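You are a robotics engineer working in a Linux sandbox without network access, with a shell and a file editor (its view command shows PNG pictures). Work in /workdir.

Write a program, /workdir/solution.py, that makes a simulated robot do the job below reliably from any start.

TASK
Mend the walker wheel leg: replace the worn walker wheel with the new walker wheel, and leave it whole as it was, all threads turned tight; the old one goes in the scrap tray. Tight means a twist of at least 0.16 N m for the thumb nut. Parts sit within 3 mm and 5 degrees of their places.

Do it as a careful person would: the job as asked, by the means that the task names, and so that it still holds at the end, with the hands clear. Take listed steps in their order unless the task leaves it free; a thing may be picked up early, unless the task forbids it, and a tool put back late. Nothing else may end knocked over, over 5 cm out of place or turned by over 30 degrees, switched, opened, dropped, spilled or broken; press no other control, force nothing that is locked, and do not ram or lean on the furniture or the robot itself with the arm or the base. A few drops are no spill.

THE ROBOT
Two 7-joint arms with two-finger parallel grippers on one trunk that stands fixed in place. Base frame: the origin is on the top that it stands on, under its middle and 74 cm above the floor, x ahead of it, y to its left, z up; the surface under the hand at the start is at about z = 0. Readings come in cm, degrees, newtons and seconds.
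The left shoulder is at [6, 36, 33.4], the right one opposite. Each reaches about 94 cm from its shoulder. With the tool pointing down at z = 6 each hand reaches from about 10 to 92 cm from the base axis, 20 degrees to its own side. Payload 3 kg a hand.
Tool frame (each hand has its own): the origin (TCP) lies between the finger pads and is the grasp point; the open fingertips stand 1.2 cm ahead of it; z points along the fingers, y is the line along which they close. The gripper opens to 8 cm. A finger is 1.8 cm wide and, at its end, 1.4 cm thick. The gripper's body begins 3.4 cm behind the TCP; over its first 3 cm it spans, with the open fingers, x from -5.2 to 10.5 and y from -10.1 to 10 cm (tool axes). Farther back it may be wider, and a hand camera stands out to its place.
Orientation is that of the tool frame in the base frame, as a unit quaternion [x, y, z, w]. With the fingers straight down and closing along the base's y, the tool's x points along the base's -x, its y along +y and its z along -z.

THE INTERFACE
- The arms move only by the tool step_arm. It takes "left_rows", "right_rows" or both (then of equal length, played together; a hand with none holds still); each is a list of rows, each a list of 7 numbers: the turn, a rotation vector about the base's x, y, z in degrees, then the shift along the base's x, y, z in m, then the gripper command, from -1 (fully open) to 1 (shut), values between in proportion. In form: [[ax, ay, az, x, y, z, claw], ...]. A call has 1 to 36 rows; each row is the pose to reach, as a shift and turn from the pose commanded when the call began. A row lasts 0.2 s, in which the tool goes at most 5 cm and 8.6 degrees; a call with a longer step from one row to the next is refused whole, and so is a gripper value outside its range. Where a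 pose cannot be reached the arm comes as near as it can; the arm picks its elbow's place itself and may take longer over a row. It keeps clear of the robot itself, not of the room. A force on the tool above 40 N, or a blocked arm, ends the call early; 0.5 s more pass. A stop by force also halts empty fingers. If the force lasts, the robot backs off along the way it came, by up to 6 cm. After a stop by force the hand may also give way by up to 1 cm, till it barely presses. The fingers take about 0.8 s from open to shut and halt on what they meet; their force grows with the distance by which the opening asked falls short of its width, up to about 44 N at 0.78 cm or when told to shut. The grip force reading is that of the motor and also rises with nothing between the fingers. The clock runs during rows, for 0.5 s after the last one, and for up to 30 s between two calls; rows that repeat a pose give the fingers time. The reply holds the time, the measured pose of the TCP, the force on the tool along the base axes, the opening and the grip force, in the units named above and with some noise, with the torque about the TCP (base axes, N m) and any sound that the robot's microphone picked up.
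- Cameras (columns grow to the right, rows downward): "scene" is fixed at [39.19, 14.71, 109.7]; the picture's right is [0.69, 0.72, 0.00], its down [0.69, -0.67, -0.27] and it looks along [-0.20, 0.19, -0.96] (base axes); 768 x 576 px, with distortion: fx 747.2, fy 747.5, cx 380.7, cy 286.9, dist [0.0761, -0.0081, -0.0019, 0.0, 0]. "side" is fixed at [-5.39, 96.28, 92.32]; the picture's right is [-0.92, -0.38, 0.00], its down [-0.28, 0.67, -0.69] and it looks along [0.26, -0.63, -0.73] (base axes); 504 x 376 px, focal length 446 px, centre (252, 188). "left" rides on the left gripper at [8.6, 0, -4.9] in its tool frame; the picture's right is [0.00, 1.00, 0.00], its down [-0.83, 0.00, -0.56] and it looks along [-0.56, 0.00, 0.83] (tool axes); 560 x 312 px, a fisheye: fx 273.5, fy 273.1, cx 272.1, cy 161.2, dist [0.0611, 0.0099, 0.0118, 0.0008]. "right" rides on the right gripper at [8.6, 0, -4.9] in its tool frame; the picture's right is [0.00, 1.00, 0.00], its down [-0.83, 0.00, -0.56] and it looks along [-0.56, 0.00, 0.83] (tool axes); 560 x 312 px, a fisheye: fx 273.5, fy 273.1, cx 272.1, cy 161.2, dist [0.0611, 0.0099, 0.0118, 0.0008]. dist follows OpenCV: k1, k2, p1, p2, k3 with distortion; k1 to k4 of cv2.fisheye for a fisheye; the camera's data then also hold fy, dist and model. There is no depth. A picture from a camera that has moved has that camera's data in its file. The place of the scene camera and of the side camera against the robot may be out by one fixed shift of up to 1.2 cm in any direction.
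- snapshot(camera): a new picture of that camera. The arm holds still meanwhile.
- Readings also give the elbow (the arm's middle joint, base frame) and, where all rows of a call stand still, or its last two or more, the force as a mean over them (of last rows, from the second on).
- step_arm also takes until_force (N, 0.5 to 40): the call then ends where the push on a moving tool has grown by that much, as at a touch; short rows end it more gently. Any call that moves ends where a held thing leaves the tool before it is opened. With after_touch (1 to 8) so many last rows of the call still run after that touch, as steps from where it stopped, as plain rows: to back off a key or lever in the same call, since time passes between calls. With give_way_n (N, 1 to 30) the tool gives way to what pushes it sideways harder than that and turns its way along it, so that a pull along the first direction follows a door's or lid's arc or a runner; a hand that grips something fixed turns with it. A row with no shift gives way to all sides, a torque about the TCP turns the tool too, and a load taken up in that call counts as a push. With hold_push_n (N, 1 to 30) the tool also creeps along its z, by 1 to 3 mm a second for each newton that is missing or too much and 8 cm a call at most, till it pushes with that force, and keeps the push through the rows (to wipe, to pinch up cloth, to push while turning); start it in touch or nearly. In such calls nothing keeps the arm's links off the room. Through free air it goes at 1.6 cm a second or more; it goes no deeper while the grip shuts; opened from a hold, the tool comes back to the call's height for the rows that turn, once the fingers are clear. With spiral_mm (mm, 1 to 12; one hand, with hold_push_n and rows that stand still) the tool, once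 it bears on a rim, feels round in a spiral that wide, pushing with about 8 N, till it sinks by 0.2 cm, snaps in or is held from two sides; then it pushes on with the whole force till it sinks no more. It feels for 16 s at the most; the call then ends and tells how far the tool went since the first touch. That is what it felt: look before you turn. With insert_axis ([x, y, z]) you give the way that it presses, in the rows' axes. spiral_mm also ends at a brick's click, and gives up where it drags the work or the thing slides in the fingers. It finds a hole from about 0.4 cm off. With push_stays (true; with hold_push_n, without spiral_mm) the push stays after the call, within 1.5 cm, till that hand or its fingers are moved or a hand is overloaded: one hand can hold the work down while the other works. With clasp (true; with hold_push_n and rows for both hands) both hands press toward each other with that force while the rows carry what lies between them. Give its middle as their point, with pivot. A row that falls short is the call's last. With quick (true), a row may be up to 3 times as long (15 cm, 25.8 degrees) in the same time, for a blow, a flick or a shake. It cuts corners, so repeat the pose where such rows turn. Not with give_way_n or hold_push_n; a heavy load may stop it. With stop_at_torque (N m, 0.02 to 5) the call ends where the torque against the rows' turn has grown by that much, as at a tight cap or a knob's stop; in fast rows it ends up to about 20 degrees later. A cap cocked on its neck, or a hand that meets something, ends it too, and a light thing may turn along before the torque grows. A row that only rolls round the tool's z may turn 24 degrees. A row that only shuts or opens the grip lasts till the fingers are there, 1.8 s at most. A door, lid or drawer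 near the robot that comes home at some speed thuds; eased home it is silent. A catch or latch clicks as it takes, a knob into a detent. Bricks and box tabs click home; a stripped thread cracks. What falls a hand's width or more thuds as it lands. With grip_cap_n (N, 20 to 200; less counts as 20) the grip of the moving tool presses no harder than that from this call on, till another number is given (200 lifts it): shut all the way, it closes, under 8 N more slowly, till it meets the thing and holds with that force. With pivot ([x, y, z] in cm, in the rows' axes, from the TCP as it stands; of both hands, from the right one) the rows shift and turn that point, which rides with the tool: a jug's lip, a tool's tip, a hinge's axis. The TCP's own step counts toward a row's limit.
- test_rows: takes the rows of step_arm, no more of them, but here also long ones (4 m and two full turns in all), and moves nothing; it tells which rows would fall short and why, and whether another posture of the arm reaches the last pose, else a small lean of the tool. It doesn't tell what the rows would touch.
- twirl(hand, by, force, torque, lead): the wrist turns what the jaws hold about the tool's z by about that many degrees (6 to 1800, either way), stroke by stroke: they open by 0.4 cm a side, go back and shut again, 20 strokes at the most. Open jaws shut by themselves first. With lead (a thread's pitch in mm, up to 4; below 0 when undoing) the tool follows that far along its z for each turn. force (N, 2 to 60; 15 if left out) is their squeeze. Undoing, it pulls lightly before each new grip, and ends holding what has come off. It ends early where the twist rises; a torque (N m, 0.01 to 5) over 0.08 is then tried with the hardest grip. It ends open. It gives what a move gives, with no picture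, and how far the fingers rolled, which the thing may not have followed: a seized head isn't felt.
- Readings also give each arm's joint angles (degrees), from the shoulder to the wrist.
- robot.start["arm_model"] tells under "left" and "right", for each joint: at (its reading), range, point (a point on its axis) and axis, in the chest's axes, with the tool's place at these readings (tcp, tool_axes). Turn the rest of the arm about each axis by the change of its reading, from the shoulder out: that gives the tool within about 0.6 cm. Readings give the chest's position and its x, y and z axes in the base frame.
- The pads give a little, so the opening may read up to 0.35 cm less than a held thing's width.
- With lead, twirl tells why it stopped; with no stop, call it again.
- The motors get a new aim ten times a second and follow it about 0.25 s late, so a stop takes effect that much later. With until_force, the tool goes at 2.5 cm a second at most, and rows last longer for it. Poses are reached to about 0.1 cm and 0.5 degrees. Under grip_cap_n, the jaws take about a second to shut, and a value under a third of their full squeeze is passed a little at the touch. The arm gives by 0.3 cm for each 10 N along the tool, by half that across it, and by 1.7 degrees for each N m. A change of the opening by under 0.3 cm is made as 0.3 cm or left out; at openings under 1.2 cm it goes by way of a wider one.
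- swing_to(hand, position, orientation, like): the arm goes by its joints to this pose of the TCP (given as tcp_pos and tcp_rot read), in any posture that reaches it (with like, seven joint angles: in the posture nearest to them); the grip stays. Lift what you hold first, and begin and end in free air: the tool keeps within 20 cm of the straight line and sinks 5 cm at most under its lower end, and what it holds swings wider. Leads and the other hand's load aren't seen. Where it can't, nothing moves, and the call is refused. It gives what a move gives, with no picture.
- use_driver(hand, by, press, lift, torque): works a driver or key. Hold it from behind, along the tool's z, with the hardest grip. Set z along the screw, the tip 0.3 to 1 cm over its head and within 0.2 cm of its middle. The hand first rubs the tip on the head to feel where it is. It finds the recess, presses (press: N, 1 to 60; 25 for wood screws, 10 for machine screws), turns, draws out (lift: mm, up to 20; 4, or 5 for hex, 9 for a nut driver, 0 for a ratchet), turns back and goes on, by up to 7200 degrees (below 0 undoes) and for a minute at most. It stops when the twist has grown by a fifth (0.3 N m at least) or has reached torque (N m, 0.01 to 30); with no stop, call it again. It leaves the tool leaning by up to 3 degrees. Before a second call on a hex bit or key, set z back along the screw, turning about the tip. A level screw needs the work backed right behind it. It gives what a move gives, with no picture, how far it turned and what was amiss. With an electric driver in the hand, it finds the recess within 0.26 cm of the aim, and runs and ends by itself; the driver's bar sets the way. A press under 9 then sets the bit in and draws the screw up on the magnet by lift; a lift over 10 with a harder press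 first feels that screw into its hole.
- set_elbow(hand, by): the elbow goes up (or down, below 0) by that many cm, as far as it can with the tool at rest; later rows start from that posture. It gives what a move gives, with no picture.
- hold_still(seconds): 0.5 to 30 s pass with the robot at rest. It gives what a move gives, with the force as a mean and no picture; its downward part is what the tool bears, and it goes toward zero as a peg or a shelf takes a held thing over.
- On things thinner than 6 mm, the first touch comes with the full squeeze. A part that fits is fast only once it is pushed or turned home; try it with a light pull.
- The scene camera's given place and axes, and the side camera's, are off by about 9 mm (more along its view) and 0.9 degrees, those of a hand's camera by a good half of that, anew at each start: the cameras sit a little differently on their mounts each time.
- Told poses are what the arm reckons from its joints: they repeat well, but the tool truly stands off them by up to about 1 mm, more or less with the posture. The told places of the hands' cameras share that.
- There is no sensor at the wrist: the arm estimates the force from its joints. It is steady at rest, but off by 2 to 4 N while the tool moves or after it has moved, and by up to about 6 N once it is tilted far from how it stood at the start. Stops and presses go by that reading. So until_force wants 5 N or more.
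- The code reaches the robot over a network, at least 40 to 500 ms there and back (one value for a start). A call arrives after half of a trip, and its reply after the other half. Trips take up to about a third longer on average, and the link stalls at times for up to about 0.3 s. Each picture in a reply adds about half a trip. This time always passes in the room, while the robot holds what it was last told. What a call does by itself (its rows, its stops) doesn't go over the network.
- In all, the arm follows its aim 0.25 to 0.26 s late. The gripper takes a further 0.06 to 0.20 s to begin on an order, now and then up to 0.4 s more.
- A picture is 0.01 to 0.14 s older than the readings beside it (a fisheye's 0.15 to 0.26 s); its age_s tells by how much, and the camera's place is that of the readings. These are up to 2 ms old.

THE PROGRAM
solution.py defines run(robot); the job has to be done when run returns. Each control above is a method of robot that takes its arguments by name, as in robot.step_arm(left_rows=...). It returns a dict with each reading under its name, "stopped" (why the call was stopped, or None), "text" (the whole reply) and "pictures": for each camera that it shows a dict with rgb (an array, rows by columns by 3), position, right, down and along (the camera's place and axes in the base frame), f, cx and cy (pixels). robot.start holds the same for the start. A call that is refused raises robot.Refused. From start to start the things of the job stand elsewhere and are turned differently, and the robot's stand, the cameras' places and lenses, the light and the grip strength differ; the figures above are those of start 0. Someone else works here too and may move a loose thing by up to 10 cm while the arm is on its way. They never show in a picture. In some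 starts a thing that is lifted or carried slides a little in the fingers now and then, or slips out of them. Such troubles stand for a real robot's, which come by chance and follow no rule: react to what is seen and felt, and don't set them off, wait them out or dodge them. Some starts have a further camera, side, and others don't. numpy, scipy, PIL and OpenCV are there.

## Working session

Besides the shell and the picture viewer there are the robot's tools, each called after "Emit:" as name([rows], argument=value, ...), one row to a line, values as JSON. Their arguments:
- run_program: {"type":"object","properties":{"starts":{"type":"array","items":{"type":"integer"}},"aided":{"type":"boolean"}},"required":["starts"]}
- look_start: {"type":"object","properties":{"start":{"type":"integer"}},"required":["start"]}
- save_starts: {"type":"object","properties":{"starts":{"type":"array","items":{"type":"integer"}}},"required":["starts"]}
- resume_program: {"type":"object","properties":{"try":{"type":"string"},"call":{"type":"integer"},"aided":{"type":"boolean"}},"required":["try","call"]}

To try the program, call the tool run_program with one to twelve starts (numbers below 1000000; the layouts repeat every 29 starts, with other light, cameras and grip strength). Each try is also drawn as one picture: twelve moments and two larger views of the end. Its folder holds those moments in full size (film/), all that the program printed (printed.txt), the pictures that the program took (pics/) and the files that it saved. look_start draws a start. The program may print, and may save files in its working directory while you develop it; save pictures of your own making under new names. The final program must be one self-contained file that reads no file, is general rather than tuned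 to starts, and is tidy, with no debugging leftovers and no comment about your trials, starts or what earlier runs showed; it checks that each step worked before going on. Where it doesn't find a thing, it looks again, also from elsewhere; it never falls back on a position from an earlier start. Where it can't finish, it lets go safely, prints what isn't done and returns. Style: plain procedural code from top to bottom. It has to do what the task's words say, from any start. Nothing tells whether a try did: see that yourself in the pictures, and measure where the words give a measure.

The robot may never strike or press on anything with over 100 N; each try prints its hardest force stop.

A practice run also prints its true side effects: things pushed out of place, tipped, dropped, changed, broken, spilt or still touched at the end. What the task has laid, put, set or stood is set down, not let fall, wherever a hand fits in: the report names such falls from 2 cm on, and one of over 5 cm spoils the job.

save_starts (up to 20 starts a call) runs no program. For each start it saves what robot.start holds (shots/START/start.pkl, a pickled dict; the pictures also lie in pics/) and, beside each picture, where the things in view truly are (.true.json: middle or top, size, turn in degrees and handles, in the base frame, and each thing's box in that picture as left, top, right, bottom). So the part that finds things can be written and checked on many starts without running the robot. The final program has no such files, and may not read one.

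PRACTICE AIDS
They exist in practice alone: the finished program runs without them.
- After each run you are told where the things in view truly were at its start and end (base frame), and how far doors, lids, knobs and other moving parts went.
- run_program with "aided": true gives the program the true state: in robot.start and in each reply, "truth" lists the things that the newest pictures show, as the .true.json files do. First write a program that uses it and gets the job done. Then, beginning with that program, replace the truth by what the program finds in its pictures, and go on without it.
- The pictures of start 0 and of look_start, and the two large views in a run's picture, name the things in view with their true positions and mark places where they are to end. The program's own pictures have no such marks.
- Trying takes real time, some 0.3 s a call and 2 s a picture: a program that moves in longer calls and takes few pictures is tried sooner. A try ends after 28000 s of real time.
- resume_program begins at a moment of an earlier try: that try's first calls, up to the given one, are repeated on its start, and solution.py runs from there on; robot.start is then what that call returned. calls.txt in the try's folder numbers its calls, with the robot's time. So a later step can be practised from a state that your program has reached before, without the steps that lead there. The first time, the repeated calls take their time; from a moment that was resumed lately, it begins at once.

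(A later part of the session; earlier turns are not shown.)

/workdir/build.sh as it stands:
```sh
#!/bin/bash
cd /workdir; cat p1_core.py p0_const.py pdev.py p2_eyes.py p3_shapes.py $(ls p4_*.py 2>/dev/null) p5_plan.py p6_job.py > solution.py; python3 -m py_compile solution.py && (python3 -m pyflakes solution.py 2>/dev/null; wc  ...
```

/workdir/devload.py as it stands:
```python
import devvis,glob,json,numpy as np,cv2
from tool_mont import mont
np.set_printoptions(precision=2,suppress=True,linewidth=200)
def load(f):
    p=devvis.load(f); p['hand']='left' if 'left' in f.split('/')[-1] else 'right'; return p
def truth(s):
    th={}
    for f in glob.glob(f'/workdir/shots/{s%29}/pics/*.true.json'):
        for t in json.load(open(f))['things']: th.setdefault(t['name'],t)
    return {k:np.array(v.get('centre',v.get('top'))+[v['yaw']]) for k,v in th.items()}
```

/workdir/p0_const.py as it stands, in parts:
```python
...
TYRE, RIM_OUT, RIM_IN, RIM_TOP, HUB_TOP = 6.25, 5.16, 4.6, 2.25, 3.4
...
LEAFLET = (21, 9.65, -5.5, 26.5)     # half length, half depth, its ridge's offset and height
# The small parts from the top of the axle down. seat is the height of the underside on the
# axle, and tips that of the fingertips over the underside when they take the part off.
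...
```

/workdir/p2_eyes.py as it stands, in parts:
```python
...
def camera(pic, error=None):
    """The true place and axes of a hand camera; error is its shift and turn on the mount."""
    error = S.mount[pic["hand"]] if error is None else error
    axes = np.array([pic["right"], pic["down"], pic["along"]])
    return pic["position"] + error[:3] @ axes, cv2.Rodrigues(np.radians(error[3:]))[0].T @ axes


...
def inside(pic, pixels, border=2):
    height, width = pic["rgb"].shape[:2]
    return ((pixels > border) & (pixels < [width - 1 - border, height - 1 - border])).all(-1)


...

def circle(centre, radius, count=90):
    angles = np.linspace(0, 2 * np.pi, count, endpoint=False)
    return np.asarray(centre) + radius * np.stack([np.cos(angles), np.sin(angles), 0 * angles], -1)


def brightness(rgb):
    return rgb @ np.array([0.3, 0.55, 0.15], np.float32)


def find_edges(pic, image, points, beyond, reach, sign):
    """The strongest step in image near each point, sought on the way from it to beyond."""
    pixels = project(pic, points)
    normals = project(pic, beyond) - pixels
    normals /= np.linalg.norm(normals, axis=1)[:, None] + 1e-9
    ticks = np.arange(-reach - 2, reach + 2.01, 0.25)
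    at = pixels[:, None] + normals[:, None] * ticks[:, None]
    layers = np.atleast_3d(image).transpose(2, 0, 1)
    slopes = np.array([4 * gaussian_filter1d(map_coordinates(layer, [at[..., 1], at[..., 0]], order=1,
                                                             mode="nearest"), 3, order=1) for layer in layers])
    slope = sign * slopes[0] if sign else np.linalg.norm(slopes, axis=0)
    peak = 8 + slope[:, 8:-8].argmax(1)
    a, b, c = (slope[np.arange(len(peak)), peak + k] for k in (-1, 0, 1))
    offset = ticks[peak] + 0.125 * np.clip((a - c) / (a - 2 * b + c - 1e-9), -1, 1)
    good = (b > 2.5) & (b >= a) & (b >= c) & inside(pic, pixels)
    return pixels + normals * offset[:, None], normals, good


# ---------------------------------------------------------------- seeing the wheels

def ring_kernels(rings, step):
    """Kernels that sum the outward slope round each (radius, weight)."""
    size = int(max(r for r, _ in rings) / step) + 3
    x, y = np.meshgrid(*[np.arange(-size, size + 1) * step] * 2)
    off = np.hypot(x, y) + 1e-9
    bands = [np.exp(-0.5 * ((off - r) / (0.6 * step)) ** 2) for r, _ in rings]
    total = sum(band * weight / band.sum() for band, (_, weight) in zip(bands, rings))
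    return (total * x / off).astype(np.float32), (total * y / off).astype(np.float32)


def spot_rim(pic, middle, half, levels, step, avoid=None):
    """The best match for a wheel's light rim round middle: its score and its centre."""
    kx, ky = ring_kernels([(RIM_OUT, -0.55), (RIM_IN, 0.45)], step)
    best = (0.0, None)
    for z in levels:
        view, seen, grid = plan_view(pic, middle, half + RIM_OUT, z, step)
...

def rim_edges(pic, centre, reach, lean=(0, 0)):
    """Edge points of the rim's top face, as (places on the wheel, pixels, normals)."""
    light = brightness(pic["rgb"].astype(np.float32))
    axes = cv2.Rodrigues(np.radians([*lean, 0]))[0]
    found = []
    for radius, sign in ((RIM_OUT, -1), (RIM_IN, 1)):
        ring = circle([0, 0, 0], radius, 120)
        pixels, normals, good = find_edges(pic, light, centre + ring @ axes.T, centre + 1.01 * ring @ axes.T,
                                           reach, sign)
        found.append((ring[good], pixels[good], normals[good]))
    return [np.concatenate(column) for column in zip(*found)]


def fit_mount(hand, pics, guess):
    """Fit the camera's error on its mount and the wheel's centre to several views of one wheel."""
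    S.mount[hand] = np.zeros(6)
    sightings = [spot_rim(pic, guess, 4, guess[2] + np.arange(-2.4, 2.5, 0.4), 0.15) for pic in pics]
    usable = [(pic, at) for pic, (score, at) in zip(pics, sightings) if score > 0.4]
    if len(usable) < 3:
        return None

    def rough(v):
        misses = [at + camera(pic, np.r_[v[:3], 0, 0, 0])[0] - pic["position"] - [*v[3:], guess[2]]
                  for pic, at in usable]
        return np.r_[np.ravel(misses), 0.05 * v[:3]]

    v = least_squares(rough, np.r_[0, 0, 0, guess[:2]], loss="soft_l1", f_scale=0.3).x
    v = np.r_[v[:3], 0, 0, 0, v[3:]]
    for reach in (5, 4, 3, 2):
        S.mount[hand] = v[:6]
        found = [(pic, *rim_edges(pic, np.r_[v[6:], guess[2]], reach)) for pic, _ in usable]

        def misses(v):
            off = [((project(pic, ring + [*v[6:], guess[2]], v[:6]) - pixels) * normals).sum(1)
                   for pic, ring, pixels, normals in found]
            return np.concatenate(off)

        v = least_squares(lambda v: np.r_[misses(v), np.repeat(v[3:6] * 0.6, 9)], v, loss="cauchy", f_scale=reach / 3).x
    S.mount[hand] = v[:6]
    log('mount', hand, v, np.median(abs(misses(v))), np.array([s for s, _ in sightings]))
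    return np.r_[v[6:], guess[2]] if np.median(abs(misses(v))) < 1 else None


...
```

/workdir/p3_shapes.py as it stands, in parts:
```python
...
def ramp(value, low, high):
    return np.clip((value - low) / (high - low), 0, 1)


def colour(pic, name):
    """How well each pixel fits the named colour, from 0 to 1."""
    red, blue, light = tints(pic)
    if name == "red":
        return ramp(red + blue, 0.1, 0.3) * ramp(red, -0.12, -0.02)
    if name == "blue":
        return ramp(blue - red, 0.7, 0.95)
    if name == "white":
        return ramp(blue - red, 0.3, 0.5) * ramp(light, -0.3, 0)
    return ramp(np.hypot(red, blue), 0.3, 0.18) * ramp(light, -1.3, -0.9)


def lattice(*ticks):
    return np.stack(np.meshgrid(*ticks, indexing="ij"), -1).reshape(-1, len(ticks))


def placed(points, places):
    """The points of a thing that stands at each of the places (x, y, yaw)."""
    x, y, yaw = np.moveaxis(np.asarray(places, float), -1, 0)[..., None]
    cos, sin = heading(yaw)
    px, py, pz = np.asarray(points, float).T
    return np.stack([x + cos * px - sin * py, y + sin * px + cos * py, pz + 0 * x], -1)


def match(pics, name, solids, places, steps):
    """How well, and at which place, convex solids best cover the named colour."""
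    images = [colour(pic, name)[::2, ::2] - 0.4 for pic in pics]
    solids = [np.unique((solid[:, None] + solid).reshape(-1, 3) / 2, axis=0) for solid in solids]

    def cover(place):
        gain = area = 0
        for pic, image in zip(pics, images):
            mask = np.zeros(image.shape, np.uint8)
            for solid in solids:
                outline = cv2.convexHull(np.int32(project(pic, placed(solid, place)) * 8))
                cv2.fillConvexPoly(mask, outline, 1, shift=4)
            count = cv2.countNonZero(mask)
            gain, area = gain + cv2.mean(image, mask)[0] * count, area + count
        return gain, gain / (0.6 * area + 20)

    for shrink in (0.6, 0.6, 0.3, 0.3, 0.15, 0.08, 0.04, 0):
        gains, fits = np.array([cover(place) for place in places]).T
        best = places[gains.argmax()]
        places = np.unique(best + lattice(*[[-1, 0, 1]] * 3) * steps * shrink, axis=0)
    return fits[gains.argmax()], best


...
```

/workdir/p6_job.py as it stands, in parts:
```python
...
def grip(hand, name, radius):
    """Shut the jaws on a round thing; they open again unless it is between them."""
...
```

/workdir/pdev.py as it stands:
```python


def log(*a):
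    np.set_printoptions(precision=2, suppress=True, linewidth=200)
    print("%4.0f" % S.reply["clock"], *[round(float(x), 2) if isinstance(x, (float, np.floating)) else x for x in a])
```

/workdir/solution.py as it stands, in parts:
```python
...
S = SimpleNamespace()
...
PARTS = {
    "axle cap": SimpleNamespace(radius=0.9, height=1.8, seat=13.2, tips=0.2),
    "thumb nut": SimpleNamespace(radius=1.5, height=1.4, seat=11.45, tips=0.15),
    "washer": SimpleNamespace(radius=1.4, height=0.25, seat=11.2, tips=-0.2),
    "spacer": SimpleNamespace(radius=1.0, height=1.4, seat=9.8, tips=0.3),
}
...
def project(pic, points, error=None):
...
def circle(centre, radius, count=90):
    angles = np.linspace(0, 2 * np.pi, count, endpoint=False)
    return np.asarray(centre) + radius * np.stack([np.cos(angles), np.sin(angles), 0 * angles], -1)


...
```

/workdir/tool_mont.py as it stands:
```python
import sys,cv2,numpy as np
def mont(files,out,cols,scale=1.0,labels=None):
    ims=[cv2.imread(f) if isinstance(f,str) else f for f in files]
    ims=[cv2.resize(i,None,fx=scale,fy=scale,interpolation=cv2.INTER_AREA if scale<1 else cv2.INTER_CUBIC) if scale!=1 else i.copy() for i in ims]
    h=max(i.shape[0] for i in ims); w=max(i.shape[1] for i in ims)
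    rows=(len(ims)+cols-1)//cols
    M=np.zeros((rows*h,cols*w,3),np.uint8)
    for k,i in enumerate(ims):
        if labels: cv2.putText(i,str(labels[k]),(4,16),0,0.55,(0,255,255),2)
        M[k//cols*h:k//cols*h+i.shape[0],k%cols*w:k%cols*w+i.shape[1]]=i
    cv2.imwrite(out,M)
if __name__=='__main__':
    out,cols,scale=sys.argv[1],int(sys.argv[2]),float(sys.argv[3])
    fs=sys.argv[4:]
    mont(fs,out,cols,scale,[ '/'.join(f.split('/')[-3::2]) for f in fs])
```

View /workdir/runs/014_start42/film.png

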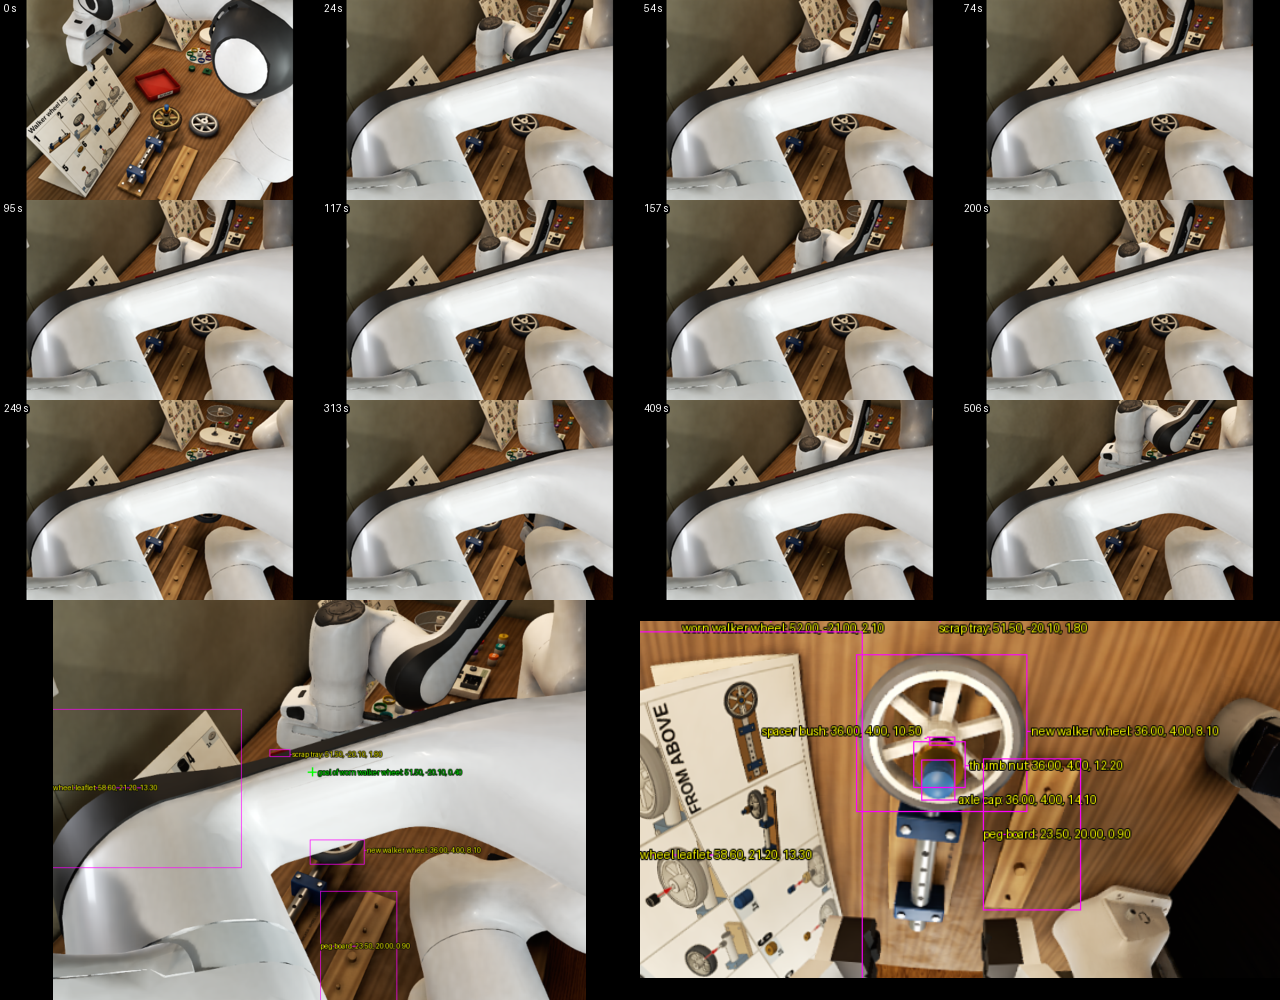

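```bash
cd /workdir; ls runs/014_start42/pics/*right.png | wc -l; python3 tool_mont.py v/m1.png 4 0.85 $(ls runs/014_start42/pics/*right.png | tail -29 | head -28)
```

```text
53
```

View /workdir/v/m1.png

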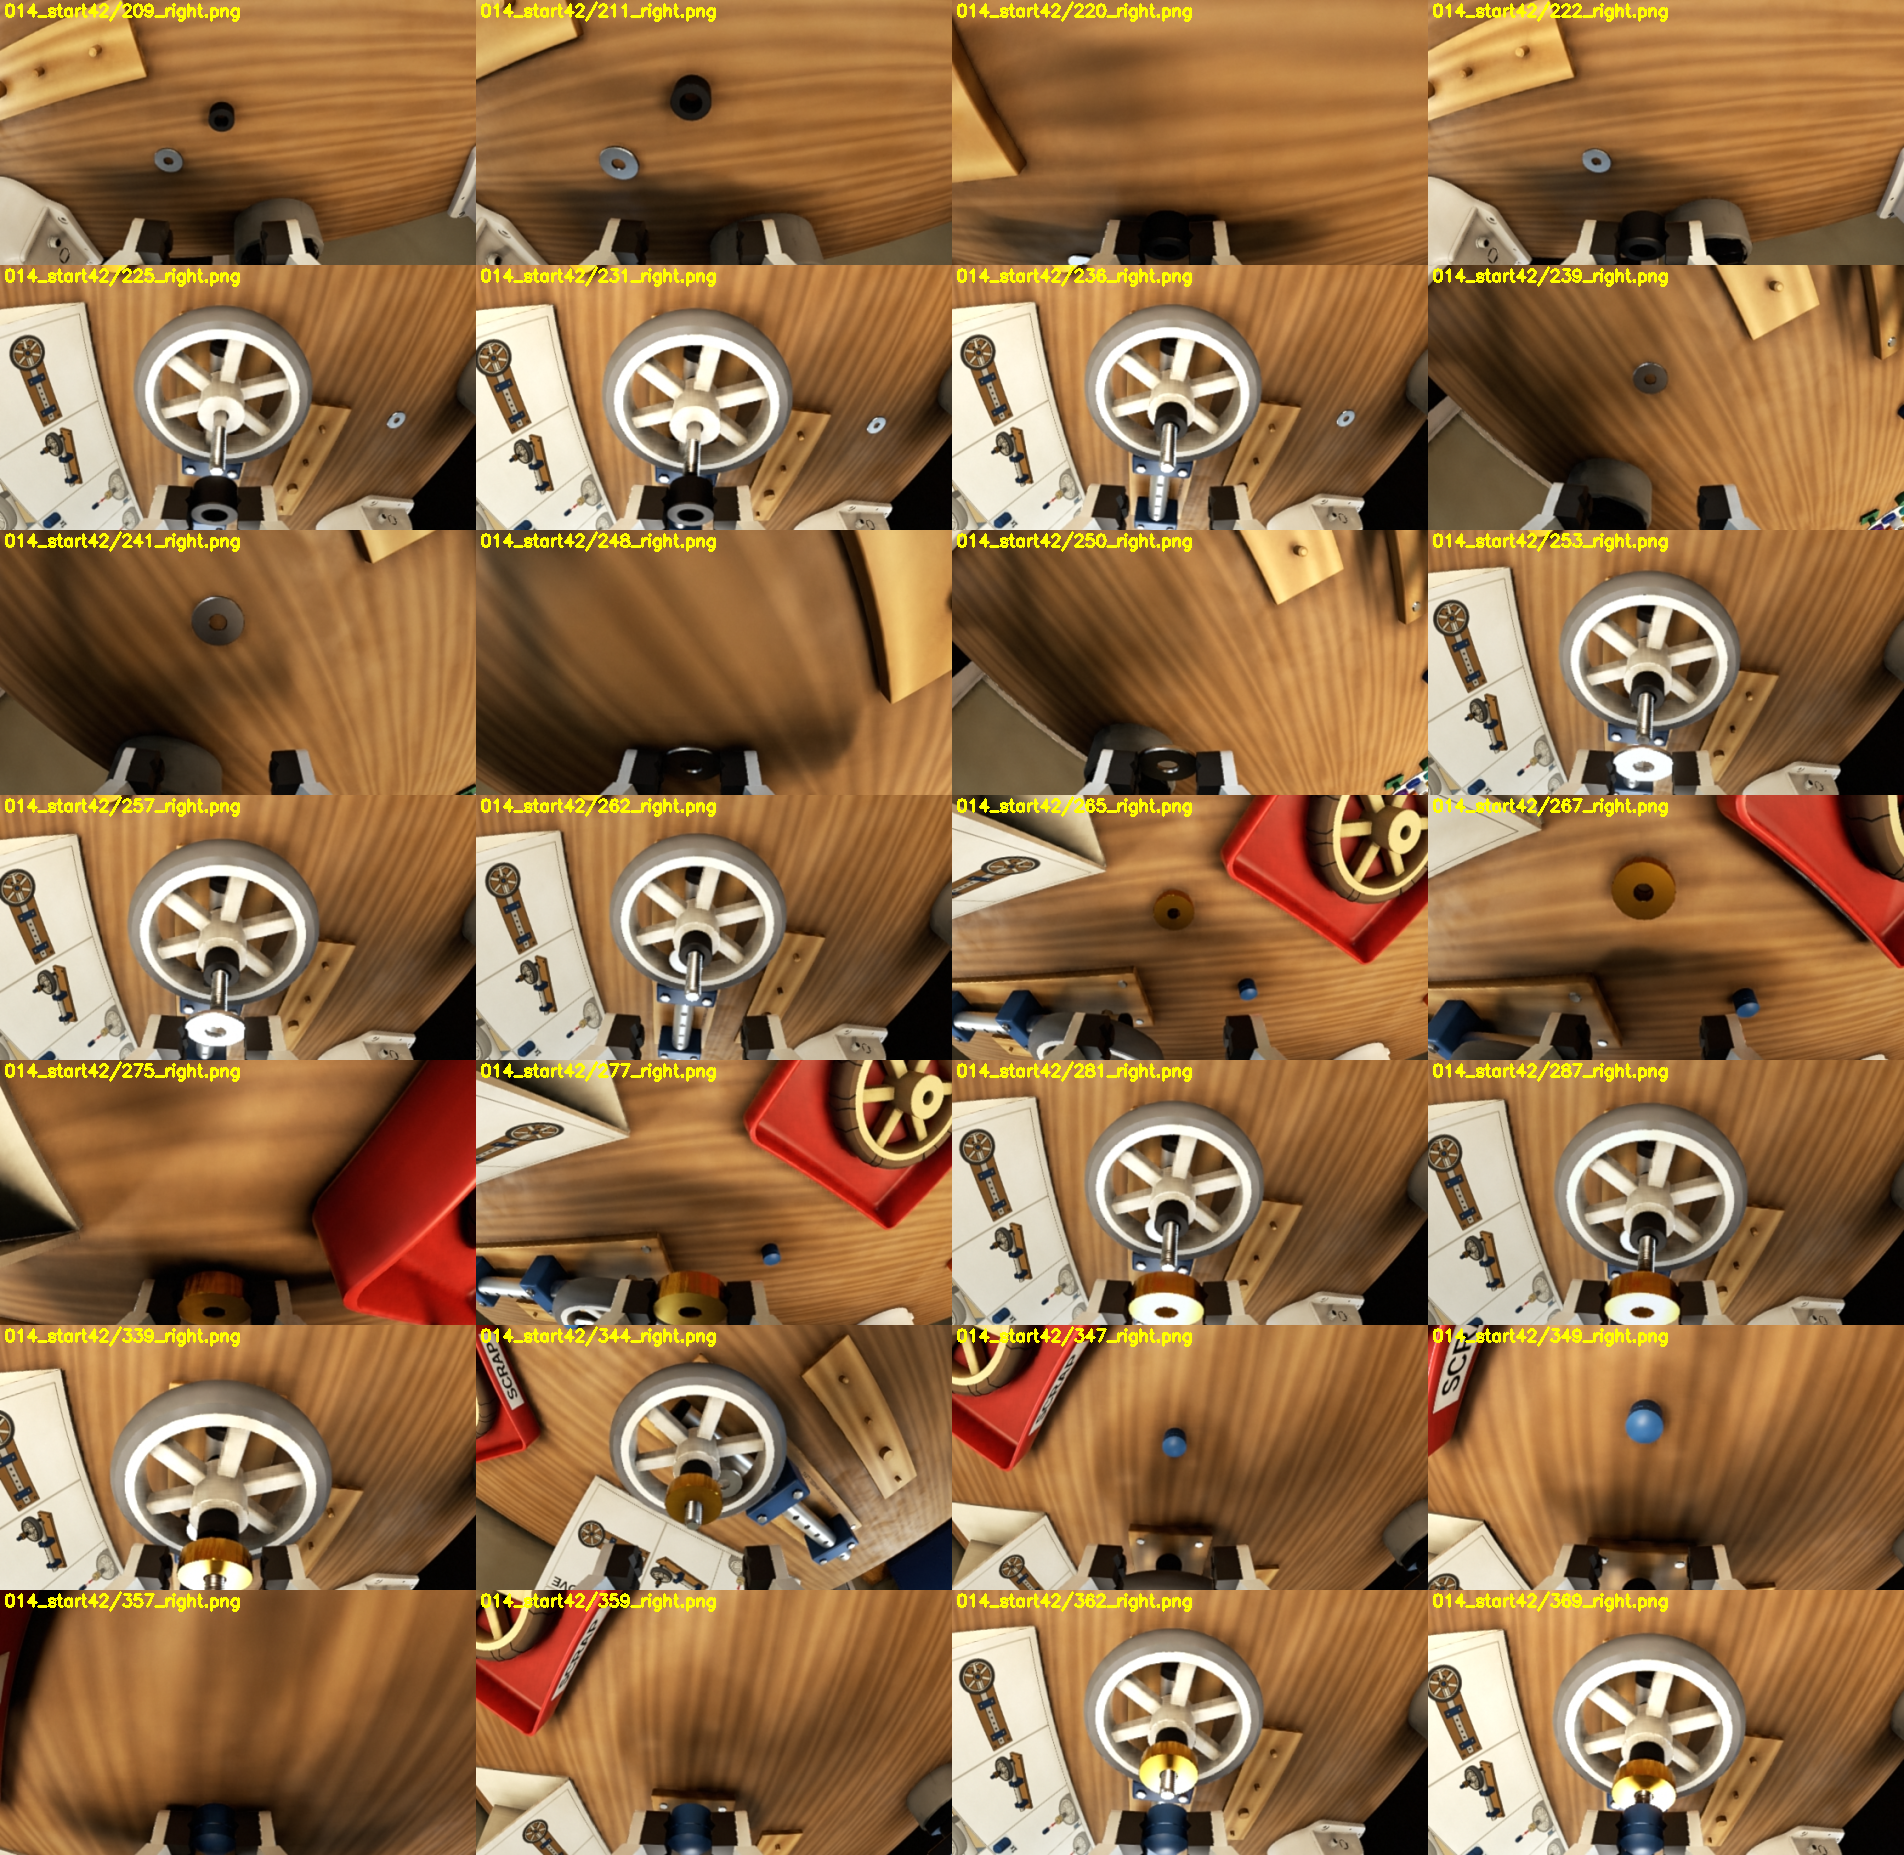

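```bash
cd /workdir; cat > t10.py <<'E'
from devload import *
exec(open('solution.py').read())
S.mount={'right':np.array([0.74,-0.32,0.32,-0.02,-0.06,0.2])}
D='runs/014_start42/pics/%03d_right.png'
def tool(p):
    ax=np.array([p['right'],p['down'],p['along']]); T=np.array([[0,1,0],[-.83,0,-.56],[-.56,0,.83]]); T/=np.linalg.norm(T,axis=1)[:,None]
    R=ax.T@T; return p['position']-R@[8.6,0,-4.9]
ims=[]
for name,n,c,hole,below in(('spacer',(211,220,225),(16.3,3.25),.5,1.62),('washer',(241,250,253),(12.27,9.24),.45,1.33),('thumb nut',(267,277,281),(46.27,-4.77),.45,1.5),('axle cap',(349,359,362),(36.19,-10.78),0,1.53)):
    P=PARTS[name]
    for k,i in enumerate(n):
        p=load(D%i); cc=np.r_[c,0] if k==0 else tool(p)-[0,0,below]
        g=(255*(p['rgb'][:,:,::-1]/255.)**.7).astype(np.uint8)
        im=cv2.resize(g,None,fx=4,fy=4,interpolation=cv2.INTER_CUBIC)
        for z,r in((0,P.radius),(P.height,P.radius),(P.height,hole)):
            for u in project(p,circle(cc+[0,0,z],r,24)): cv2.circle(im,tuple(np.round(u*4+1.5).astype(int)),1,(0,255,0),-1)
        u=(project(p,cc+[0,0,P.height/2])*4).astype(int); im=cv2.copyMakeBorder(im,0,200,0,0,0); ims.append(im[u[1]-150:u[1]+150,u[0]-220:u[0]+220])
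mont(ims,'v/m1.png',3)
E
python3 t10.py
```

```text
(no output)
```

View /workdir/v/m1.png

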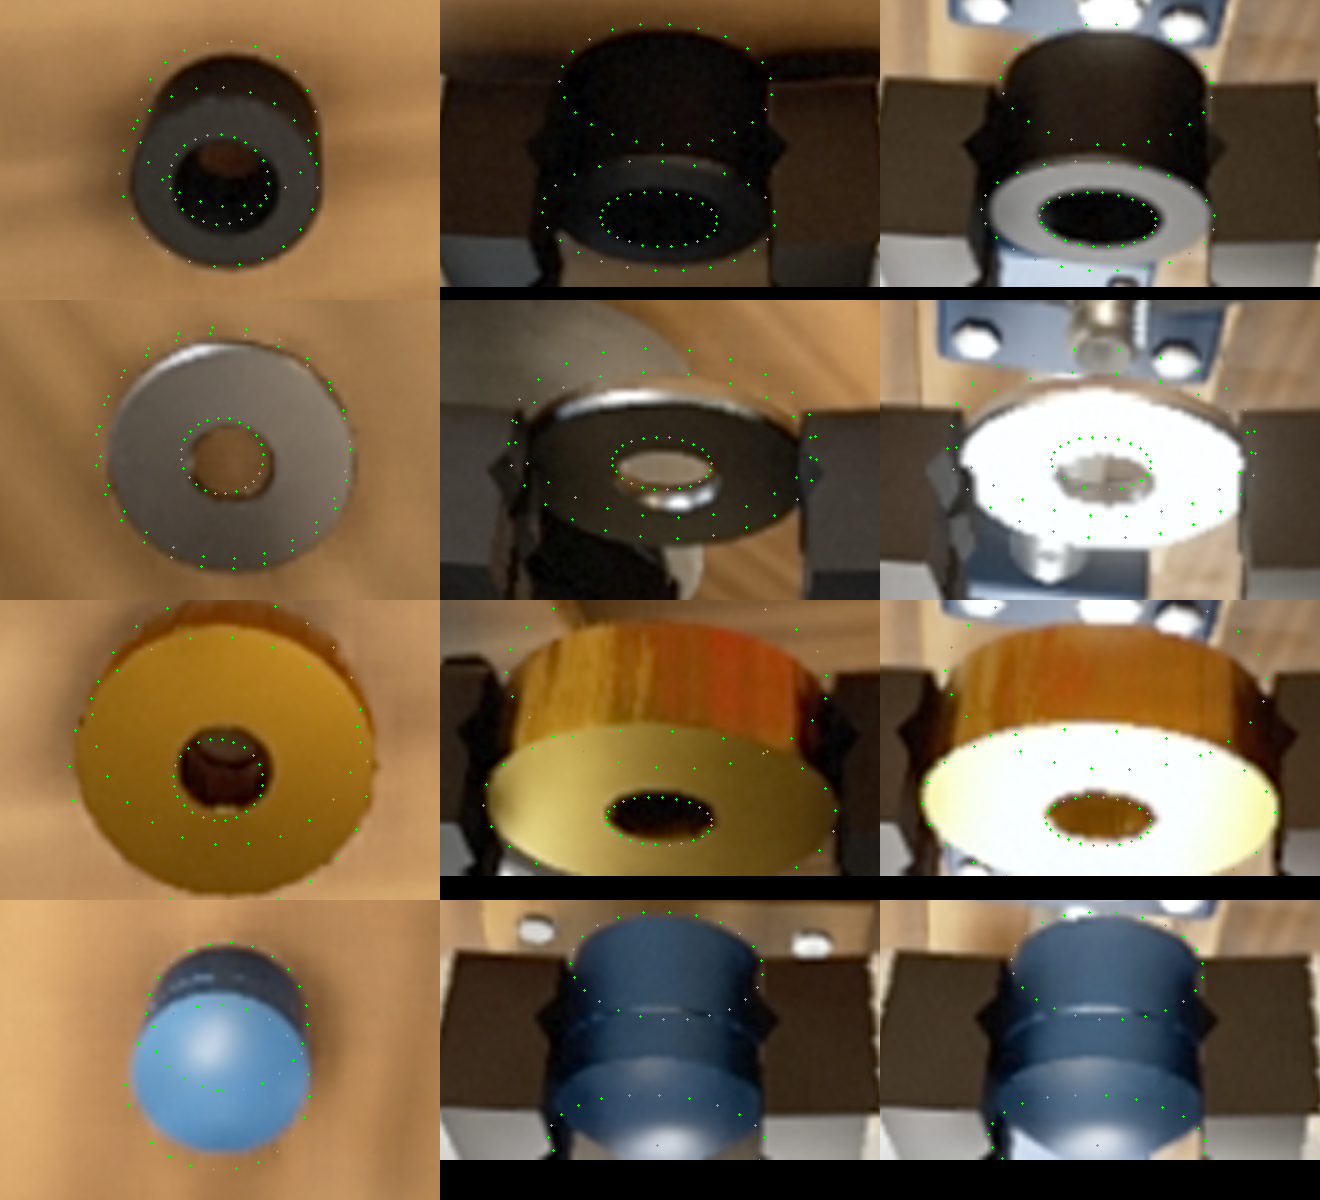

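```bash
cd /workdir; grep twirl runs/014_start42/calls.txt; cat > solution.py <<'E'
def run(robot):
    for t in (0.2,0.25,0.3,0.4,0.55,0.75,1.0,1.4):
        r=robot.twirl(hand='right',by=120,force=20,torque=t,lead=1.25)
        print(t,r['clock'],r['right_tcp_pos'][2],[l for l in r['text'].split('\n') if not l.startswith(('left_','right_','chest','clock'))])
E
```

```text
296 467.5 s twirl
```

Emit:
resume_program(try="014_start42", call=296)

```text
start 42: the program ran to its end; ended at 591 s after 8 calls; force stops 0; side effects: none; picture: runs/015_start42/film.png
truly, at the start (base frame, cm): new walker wheel middle [22.7, -5.5, 1.7], turned -28.0 degrees; spacer bush middle [36.0, 4.0, 10.5], turned -90.0 degrees; axle washer middle [36.0, 4.0, 11.3], turned -90.0 degrees; thumb nut middle [36.0, 4.0, 12.2], turned -90.0 degrees; axle cap middle [36.0, 4.0, 14.1], turned -90.0 degrees; worn walker wheel middle [36.0, 4.0, 8.1], turned -90.0 degrees; scrap top [51.5, -20.1, 0.4], turned -127.0 degrees; wheel leaflet middle [58.6, 21.2, 13.3], turned -87.0 degrees; scrap tray middle [51.5, -20.1, 1.8], turned -127.0 degrees; knurled knob middle [41.0, -41.0, 1.0], turned -90.0 degrees
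truly, at the end (base frame, cm): new walker wheel middle [36.0, 4.0, 8.1], turned -36.0 degrees; spacer bush middle [36.0, 4.0, 10.5], turned -90.0 degrees; axle washer middle [36.3, 7.0, 8.1], turned -124.0 degrees; thumb nut middle [36.0, 4.0, 12.2], turned 44.0 degrees; axle cap middle [36.2, -10.7, 0.9], turned -94.0 degrees; worn walker wheel middle [52.0, -21.0, 2.1], turned -85.0 degrees; scrap top [51.5, -20.1, 0.4], turned -127.0 degrees; peg board middle [23.5, 20.0, 0.9], turned -90.0 degrees; wheel leaflet middle [58.6, 21.2, 13.3], turned -87.0 degrees; scrap tray middle [51.5, -20.1, 1.8], turned -127.0 degrees
0.2 479.4 12.94 ['fingers rolled: 0.0', 'strokes: 2', 'stopped: the twist at the wrist rose to the torque asked for']
0.25 491.4 12.94 ['fingers rolled: 0.0', 'strokes: 2', 'stopped: the twist at the wrist rose to the torque asked for']
0.3 503.1 12.93 ['fingers rolled: 1.0', 'strokes: 2', 'stopped: the twist at the wrist rose to the torque asked for']
0.4 530.3 12.94 ['fingers rolled: 90.0', 'strokes: 4', 'stopped: the twist at the wrist rose to the torque asked for']
0.55 541.3 12.94 ['fingers rolled: 120.0', 'strokes: 2']
0.75 557.7 13.05 ['fingers rolled: 120.0', 'strokes: 2']
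1.0 573.9 13.08 ['fingers rolled: 120.0', 'strokes: 2']
1.4 590.8 13.14 ['fingers rolled: 120.0', 'strokes: 2']
```

```bash
cd /workdir; python3 - <<'E'
s=open('p2_eyes.py').read()
i=s.index('def circle('); j=s.index('def brightness')
s=s[:i]+'''def circle(centre, radius, count=90):
    angles = np.linspace(0, 2 * np.pi, count, endpoint=False)
    return np.asarray(centre) + radius * np.stack([np.cos(angles), np.sin(angles), 0 * angles], -1)


def posed(points, v):
    """The points of a round thing whose axis goes through v[:3] and leans by v[3:5]."""
    return v[:3] + points @ cv2.Rodrigues(np.radians([*v[3:5], 0]))[0].T


def ahead(points):
    """The points, moved a little round the upright axis."""
    return points + 0.001 * np.cross([0, 0, 1], points)


def outward(pixels, pixels_ahead):
    along = pixels_ahead - pixels
    return along[..., ::-1] * [-1, 1] / np.linalg.norm(along, axis=-1, keepdims=True)


'''+s[j:]
i=s.index('def find_edges'); j=s.index('    ticks = np.arange(-reach')
s=s[:i]+'''def find_edges(pic, image, points, v, reach, sign=0):
    """The strongest step in image near each point of a round thing posed by v, as (points, pixels, normals)."""
    pixels = project(pic, posed(points, v))
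    normals = outward(pixels, project(pic, posed(ahead(points), v)))
'''+s[j:]
s=s.replace('''    good = (b > 2.5) & (b >= a) & (b >= c) & inside(pic, pixels)
    return pixels + normals * offset[:, None], normals, good
''','''    good = (b > 2.5) & (b >= a) & (b >= c) & inside(pic, pixels)
    return points[good], (pixels + normals * offset[:, None])[good], normals[good]


def misses(pic, edges, v, error=None):
    points, pixels, normals = edges
    return ((project(pic, posed(points, v), error) - pixels) * normals).sum(1)


def fit_round(pic, edges_of, guess, slack, reaches):
    """Fit place and lean of a round thing, each within about its slack; also gives how many edge points agree."""
    start = v = np.r_[guess, 0, 0][:5]
    for reach in reaches:
        edges = edges_of(v, reach)
        if len(edges[0]) < 10:
            return v, 0
        fit = least_squares(lambda d: np.r_[misses(pic, edges, start + slack * d), 0.3 * d],
                            (v - start) / np.maximum(slack, 1e-9), loss="cauchy", f_scale=reach / 3)
        v = start + slack * fit.x
    return v, np.sum(abs(misses(pic, edges, v)) < 0.8)
''')
i=s.index('def rim_edges'); j=s.index('def fit_mount')
s=s[:i]+'''def rim_edges(pic, v, reach):
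    light = brightness(pic["rgb"].astype(np.float32))
    found = [find_edges(pic, light, circle([0, 0, 0], radius, 120), v, reach, sign)
             for radius, sign in ((RIM_OUT, -1), (RIM_IN, 1))]
    return [np.concatenate(column) for column in zip(*found)]


def fit_wheel(pic, guess, slack):
    """The centre and lean of a wheel's rim, or None."""
    v, agree = fit_round(pic, lambda v, reach: rim_edges(pic, v, reach), guess, np.array(slack), (6, 4, 3, 2))
    return v if agree > 70 else None


'''+s[j:]
i=s.index('    for reach in (5, 4, 3, 2):')
s=s[:i]+'''    for reach in (5, 4, 3, 2):
        S.mount[hand] = v[:6]
        found = [(pic, rim_edges(pic, np.r_[v[6:], guess[2], 0, 0], reach)) for pic, _ in usable]

        def fine(v):
            return np.concatenate([misses(pic, edges, np.r_[v[6:], guess[2], 0, 0], v[:6]) for pic, edges in found])

        v = least_squares(lambda v: np.r_[fine(v), np.repeat(v[3:6] * 0.6, 9)], v, loss="cauchy", f_scale=reach / 3).x
    S.mount[hand] = v[:6]
    log('mount', hand, v, np.median(abs(fine(v))), np.array([s for s, _ in sightings]))
    return np.r_[v[6:], guess[2]] if np.median(abs(fine(v))) < 0.6 else None
'''
open('p2_eyes.py','w').write(s)
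s=open('p3_shapes.py').read()
s=s.replace('''def match(pics,''','''def sample(pic, image, pixels):
    """The image at these pixels, and zero outside of it."""
    seen = inside(pic, pixels)
    u, v = np.moveaxis(np.rint(pixels).astype(int) * seen[..., None], -1, 0)
    return image[v, u] * seen


def match(pics,''')
s=s.replace('''    return ramp(np.hypot(red, blue), 0.3, 0.18)''','''    if name == "black":
        return ramp(light, -0.3, -0.8) * ramp(blue - red, 0.95, 0.7) * ramp(blue - red, -0.1, 0.15)
    if name == "steel":
        return ramp(blue - red, 0, 0.3)
    if name == "brass":
        return np.maximum(ramp(blue, 0, -0.25), ramp(light, 0.3, 0.5))
    return ramp(np.hypot(red, blue), 0.3, 0.18)''')
open('p3_shapes.py','w').write(s)
E
cat > p4_parts.py <<'E'

# ---------------------------------------------------------------- seeing the small parts

def outline(part, count):
    """Points on the edges of an upright part that are seen from +x; its underside is at the origin."""
    foot = circle([0, 0, part.foot], part.radius, count)
    rings = [circle([0, 0, part.face], part.radius, count), foot[foot[:, 0] > 0.4 * part.radius]]
    return np.vstack(rings + ([circle([0, 0, part.face], part.hole, count // 2)] if part.hole else []))


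def facing(pic, centres):
    """Places (x, y, yaw) at the centres whose x points to the camera."""
    d = camera(pic)[0][:2] - centres[..., :2]
    return np.concatenate([centres[..., :2], np.degrees(np.arctan2(d[..., 1:], d[..., :1]))], -1)


def contrast(pic):
    """The picture on a scale that shows steps alike in light and in shade."""
    return 70 * np.log(pic["rgb"].astype(np.float32) + 20)


def spot_part(pic, part, middle, half):
    """The best match for an upright part round middle, at that height: its score and its place."""
    gy, gx = np.gradient(cv2.GaussianBlur(contrast(pic), (0, 0), 1.0), axis=(0, 1))
    slope = gx + 1j * gy
    grain = (slope ** 2).sum(2) / ((abs(slope) ** 2).sum(2) + 3 ** 2)
    tone = cv2.blur(colour(pic, part.colour), (3, 3))
    step = np.linalg.norm(camera(pic)[0] - middle) / pic["f"] * 2
    ticks = np.arange(-half, half + step, step)
    centres = lattice(middle[0] + ticks, middle[1] + ticks, [middle[2]])
    body = np.vstack([circle([0, 0, part.face], 0.75 * part.radius, 8), [part.radius, 0, part.face / 2]])
    tones = sample(pic, tone, project(pic, centres[:, None] + body)).mean(1)
    centres, tones = centres[tones > 0.1], tones[tones > 0.1]
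    if not len(centres):
        return 0.0, middle
    points, places, up = outline(part, 24), facing(pic, centres), [0, 0, middle[2]]
    pixels = project(pic, placed(points, places) + up)
    normals = outward(pixels, project(pic, placed(ahead(points), places) + up)) @ [1, 1j]
    scores = (sample(pic, grain, pixels) * normals.conj() ** 2).real.mean(1) * ramp(tones, -0.2, 0.5)
    return scores.max(), centres[scores.argmax()]


def fit_part(pic, part, guess, slack, reaches=(4, 3, 2)):
    """The place of a part's underside and its lean, and the share of its outline that agrees."""
    points = placed(outline(part, 60), facing(pic, guess) * [0, 0, 1])
    image = contrast(pic)
    v, agree = fit_round(pic, lambda v, reach: find_edges(pic, image, points, v, reach), guess, np.array(slack), reaches)
    return v, agree / len(points)
E
python3 - <<'E'
s=open('/workdir/p0_const.py').read()
i=s.index('# The small parts'); j=s.index('PITCH')
s=s[:i]+'''# The small parts from the top of the axle down. foot and face are the heights of the edges of
# the round side, seat that of the underside on the axle, tips that of the fingertips in a grip.
PARTS = {
    "axle cap": SimpleNamespace(colour="blue", radius=0.88, hole=0, foot=0, face=1.45, seat=13.2, tips=0.2),
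    "thumb nut": SimpleNamespace(colour="brass", radius=1.5, hole=0.45, foot=0.2, face=1.38, seat=11.45, tips=0.15),
    "washer": SimpleNamespace(colour="steel", radius=1.35, hole=0.45, foot=0, face=0.25, seat=11.2, tips=-0.1),
    "spacer": SimpleNamespace(colour="black", radius=0.95, hole=0.5, foot=0, face=1.4, seat=9.8, tips=0.3),
}
'''+s[j:]
open('/workdir/p0_const.py','w').write(s)
E
./build.sh; cat > t10.py <<'E'
from devload import *
exec(open('solution.py').read())
import time
S.mount={'right':np.array([0.74,-0.32,0.32,-0.02,-0.06,0.2])}
D='runs/014_start42/pics/%03d_right.png'
def tool(p):
    ax=np.array([p['right'],p['down'],p['along']]); T=np.array([[0,1,0],[-.83,0,-.56],[-.56,0,.83]]); T/=np.linalg.norm(T,axis=1)[:,None]
    R=ax.T@T; return p['position']-R@[8.6,0,-4.9]
ims=[]
for name,n,c,below in(('spacer',(209,211,220,222,225),(16.3,3.25),1.62),('washer',(239,241,248,250,253),(12.27,9.24),1.33),('thumb nut',(265,267,275,277,281),(46.27,-4.77),1.5),('axle cap',(347,349,357,359,362),(36.19,-10.78),1.53)):
    P=PARTS[name]
    for k,i in enumerate(n):
        p=load(D%i)
        if k<2:
            t=time.time(); sc,at=spot_part(p,P,np.r_[c,0],11); t=time.time()-t
            others=[round(spot_part(p,Q,np.r_[c,0],4)[0],2) for Q in PARTS.values()]
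            v,a=fit_part(p,P,at,[1,1,0,0,0]); print(name,'%.2f'%sc,at,(v[:2]-c)*10,'%.2f'%a,np.array(others),round(t,1)); tv=v
        else:
            if k==2: off=tv[:3]-tool(p); y0=np.degrees(np.arctan2(p['along'][1],p['along'][0])); off=placed([off],[0,0,-y0])[0]; off[1]=0
            y=np.degrees(np.arctan2(p['along'][1],p['along'][0])); g=tool(p)+placed([off],[0,0,y])[0]
            v,a=fit_part(p,P,g,[.3,.3,.3,5,5],(6,4,3,2)); v2,a2=fit_part(p,P,g,[.3,.3,0,0,0],(6,4,3,2)); print('   held',off*10,placed([v[:3]-g],[0,0,-y])[0]*10,v[3:],'%.2f'%a,placed([v2[:3]-g],[0,0,-y])[0]*10,'%.2f'%a2)
        g=(255*(p['rgb'][:,:,::-1]/255.)**.7).astype(np.uint8)
        im=cv2.resize(g,None,fx=4,fy=4,interpolation=cv2.INTER_CUBIC)
        pts=placed(outline(P,30),facing(p,v[:3])*[0,0,1])
        for u in project(p,posed(pts,v)): cv2.circle(im,tuple(np.round(u*4+1.5).astype(int)),1,(0,255,0),-1)
        u=(project(p,v[:3]+[0,0,P.face/2])*4).astype(int); im=cv2.copyMakeBorder(im,0,200,0,0,0); ims.append(im[u[1]-170:u[1]+170,u[0]-190:u[0]+190])
mont(ims,'v/m1.png',5)
E
python3 t10.py
```

```text
1001 solution.py
spacer 0.89 [16.32  3.27  0.  ] [-0.64 -0.44] 0.83 [0.44 0.19 0.61 0.9 ] 0.2
spacer 0.92 [16.22  3.17  0.  ] [-1.01 -0.57] 0.61 [0.37 0.19 0.63 0.9 ] 0.3
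   held [  0.67   0.   -16.11] [ 1.68 -0.05 -1.49] [1.5 2.2] 0.69 [-0.95  0.23  0.  ] 0.57
   held [  0.67   0.   -16.11] [ 1.57 -0.21 -1.3 ] [1.93 2.82] 0.63 [-1.04  0.09  0.  ] 0.51
   held [  0.67   0.   -16.11] [ 0.84 -0.14 -0.82] [ 1.97 -0.6 ] 0.85 [-1.14  0.2   0.  ] 0.69
washer 0.73 [12.24  9.07  0.  ] [ 0.11 -1.6 ] 0.64 [0.   0.15 0.69 0.42] 0.2
washer 0.82 [12.26  9.14  0.  ] [ 0.04 -1.31] 0.65 [0.   0.12 0.77 0.3 ] 0.5
   held [  0.35   0.   -12.98] [ 2.73  0.22 -0.29] [ 1.59 -1.15] 0.46 [2.64 0.34 0.  ] 0.38
   held [  0.35   0.   -12.98] [ 5.89 -0.36 -2.24] [ 0.1  -0.73] 0.54 [2.65 0.37 0.  ] 0.42
   held [  0.35   0.   -12.98] [ 3.7   0.06 -0.95] [0.59 0.37] 0.73 [2.19 0.2  0.  ] 0.70
thumb nut 0.87 [46.4  -4.92  0.  ] [ 0.77 -0.89] 0.65 [0.   0.89 0.15 0.14] 0.3
thumb nut 0.92 [46.32 -4.9   0.  ] [ 1.04 -0.83] 0.72 [0.   0.9  0.08 0.05] 0.7
   held [ -0.4    0.   -14.42] [ 6.35 -0.44 -3.59] [1.18 2.45] 0.48 [-1.29  0.17  0.  ] 0.50
   held [ -0.4    0.   -14.42] [ 1.22 -0.03 -1.15] [0.45 0.86] 0.62 [-1.15  0.23  0.  ] 0.65
   held [ -0.4    0.   -14.42] [-1.44  0.18 -0.04] [-0.27 -0.4 ] 0.66 [-1.39  0.28  0.  ] 0.66
axle cap 0.95 [ 36.2  -10.77   0.  ] [-0.1   0.19] 0.95 [0.92 0.17 0.64 0.13] 0.1
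axle cap 0.96 [ 36.2  -10.77   0.  ] [-0.06  0.15] 0.98 [0.95 0.13 0.52 0.18] 0.1
   held [  0.81   0.   -14.94] [-0.42  0.23 -0.28] [0.82 0.27] 0.80 [-1.09  0.2   0.  ] 0.78
   held [  0.81   0.   -14.94] [-0.56  0.04 -0.11] [ 1.15 -0.06] 0.80 [-1.05  0.08  0.  ] 0.81
   held [  0.81   0.   -14.94] [ 0.1  -0.06 -0.52] [ 1.19 -0.22] 0.83 [-1.    0.11  0.  ] 0.82
```

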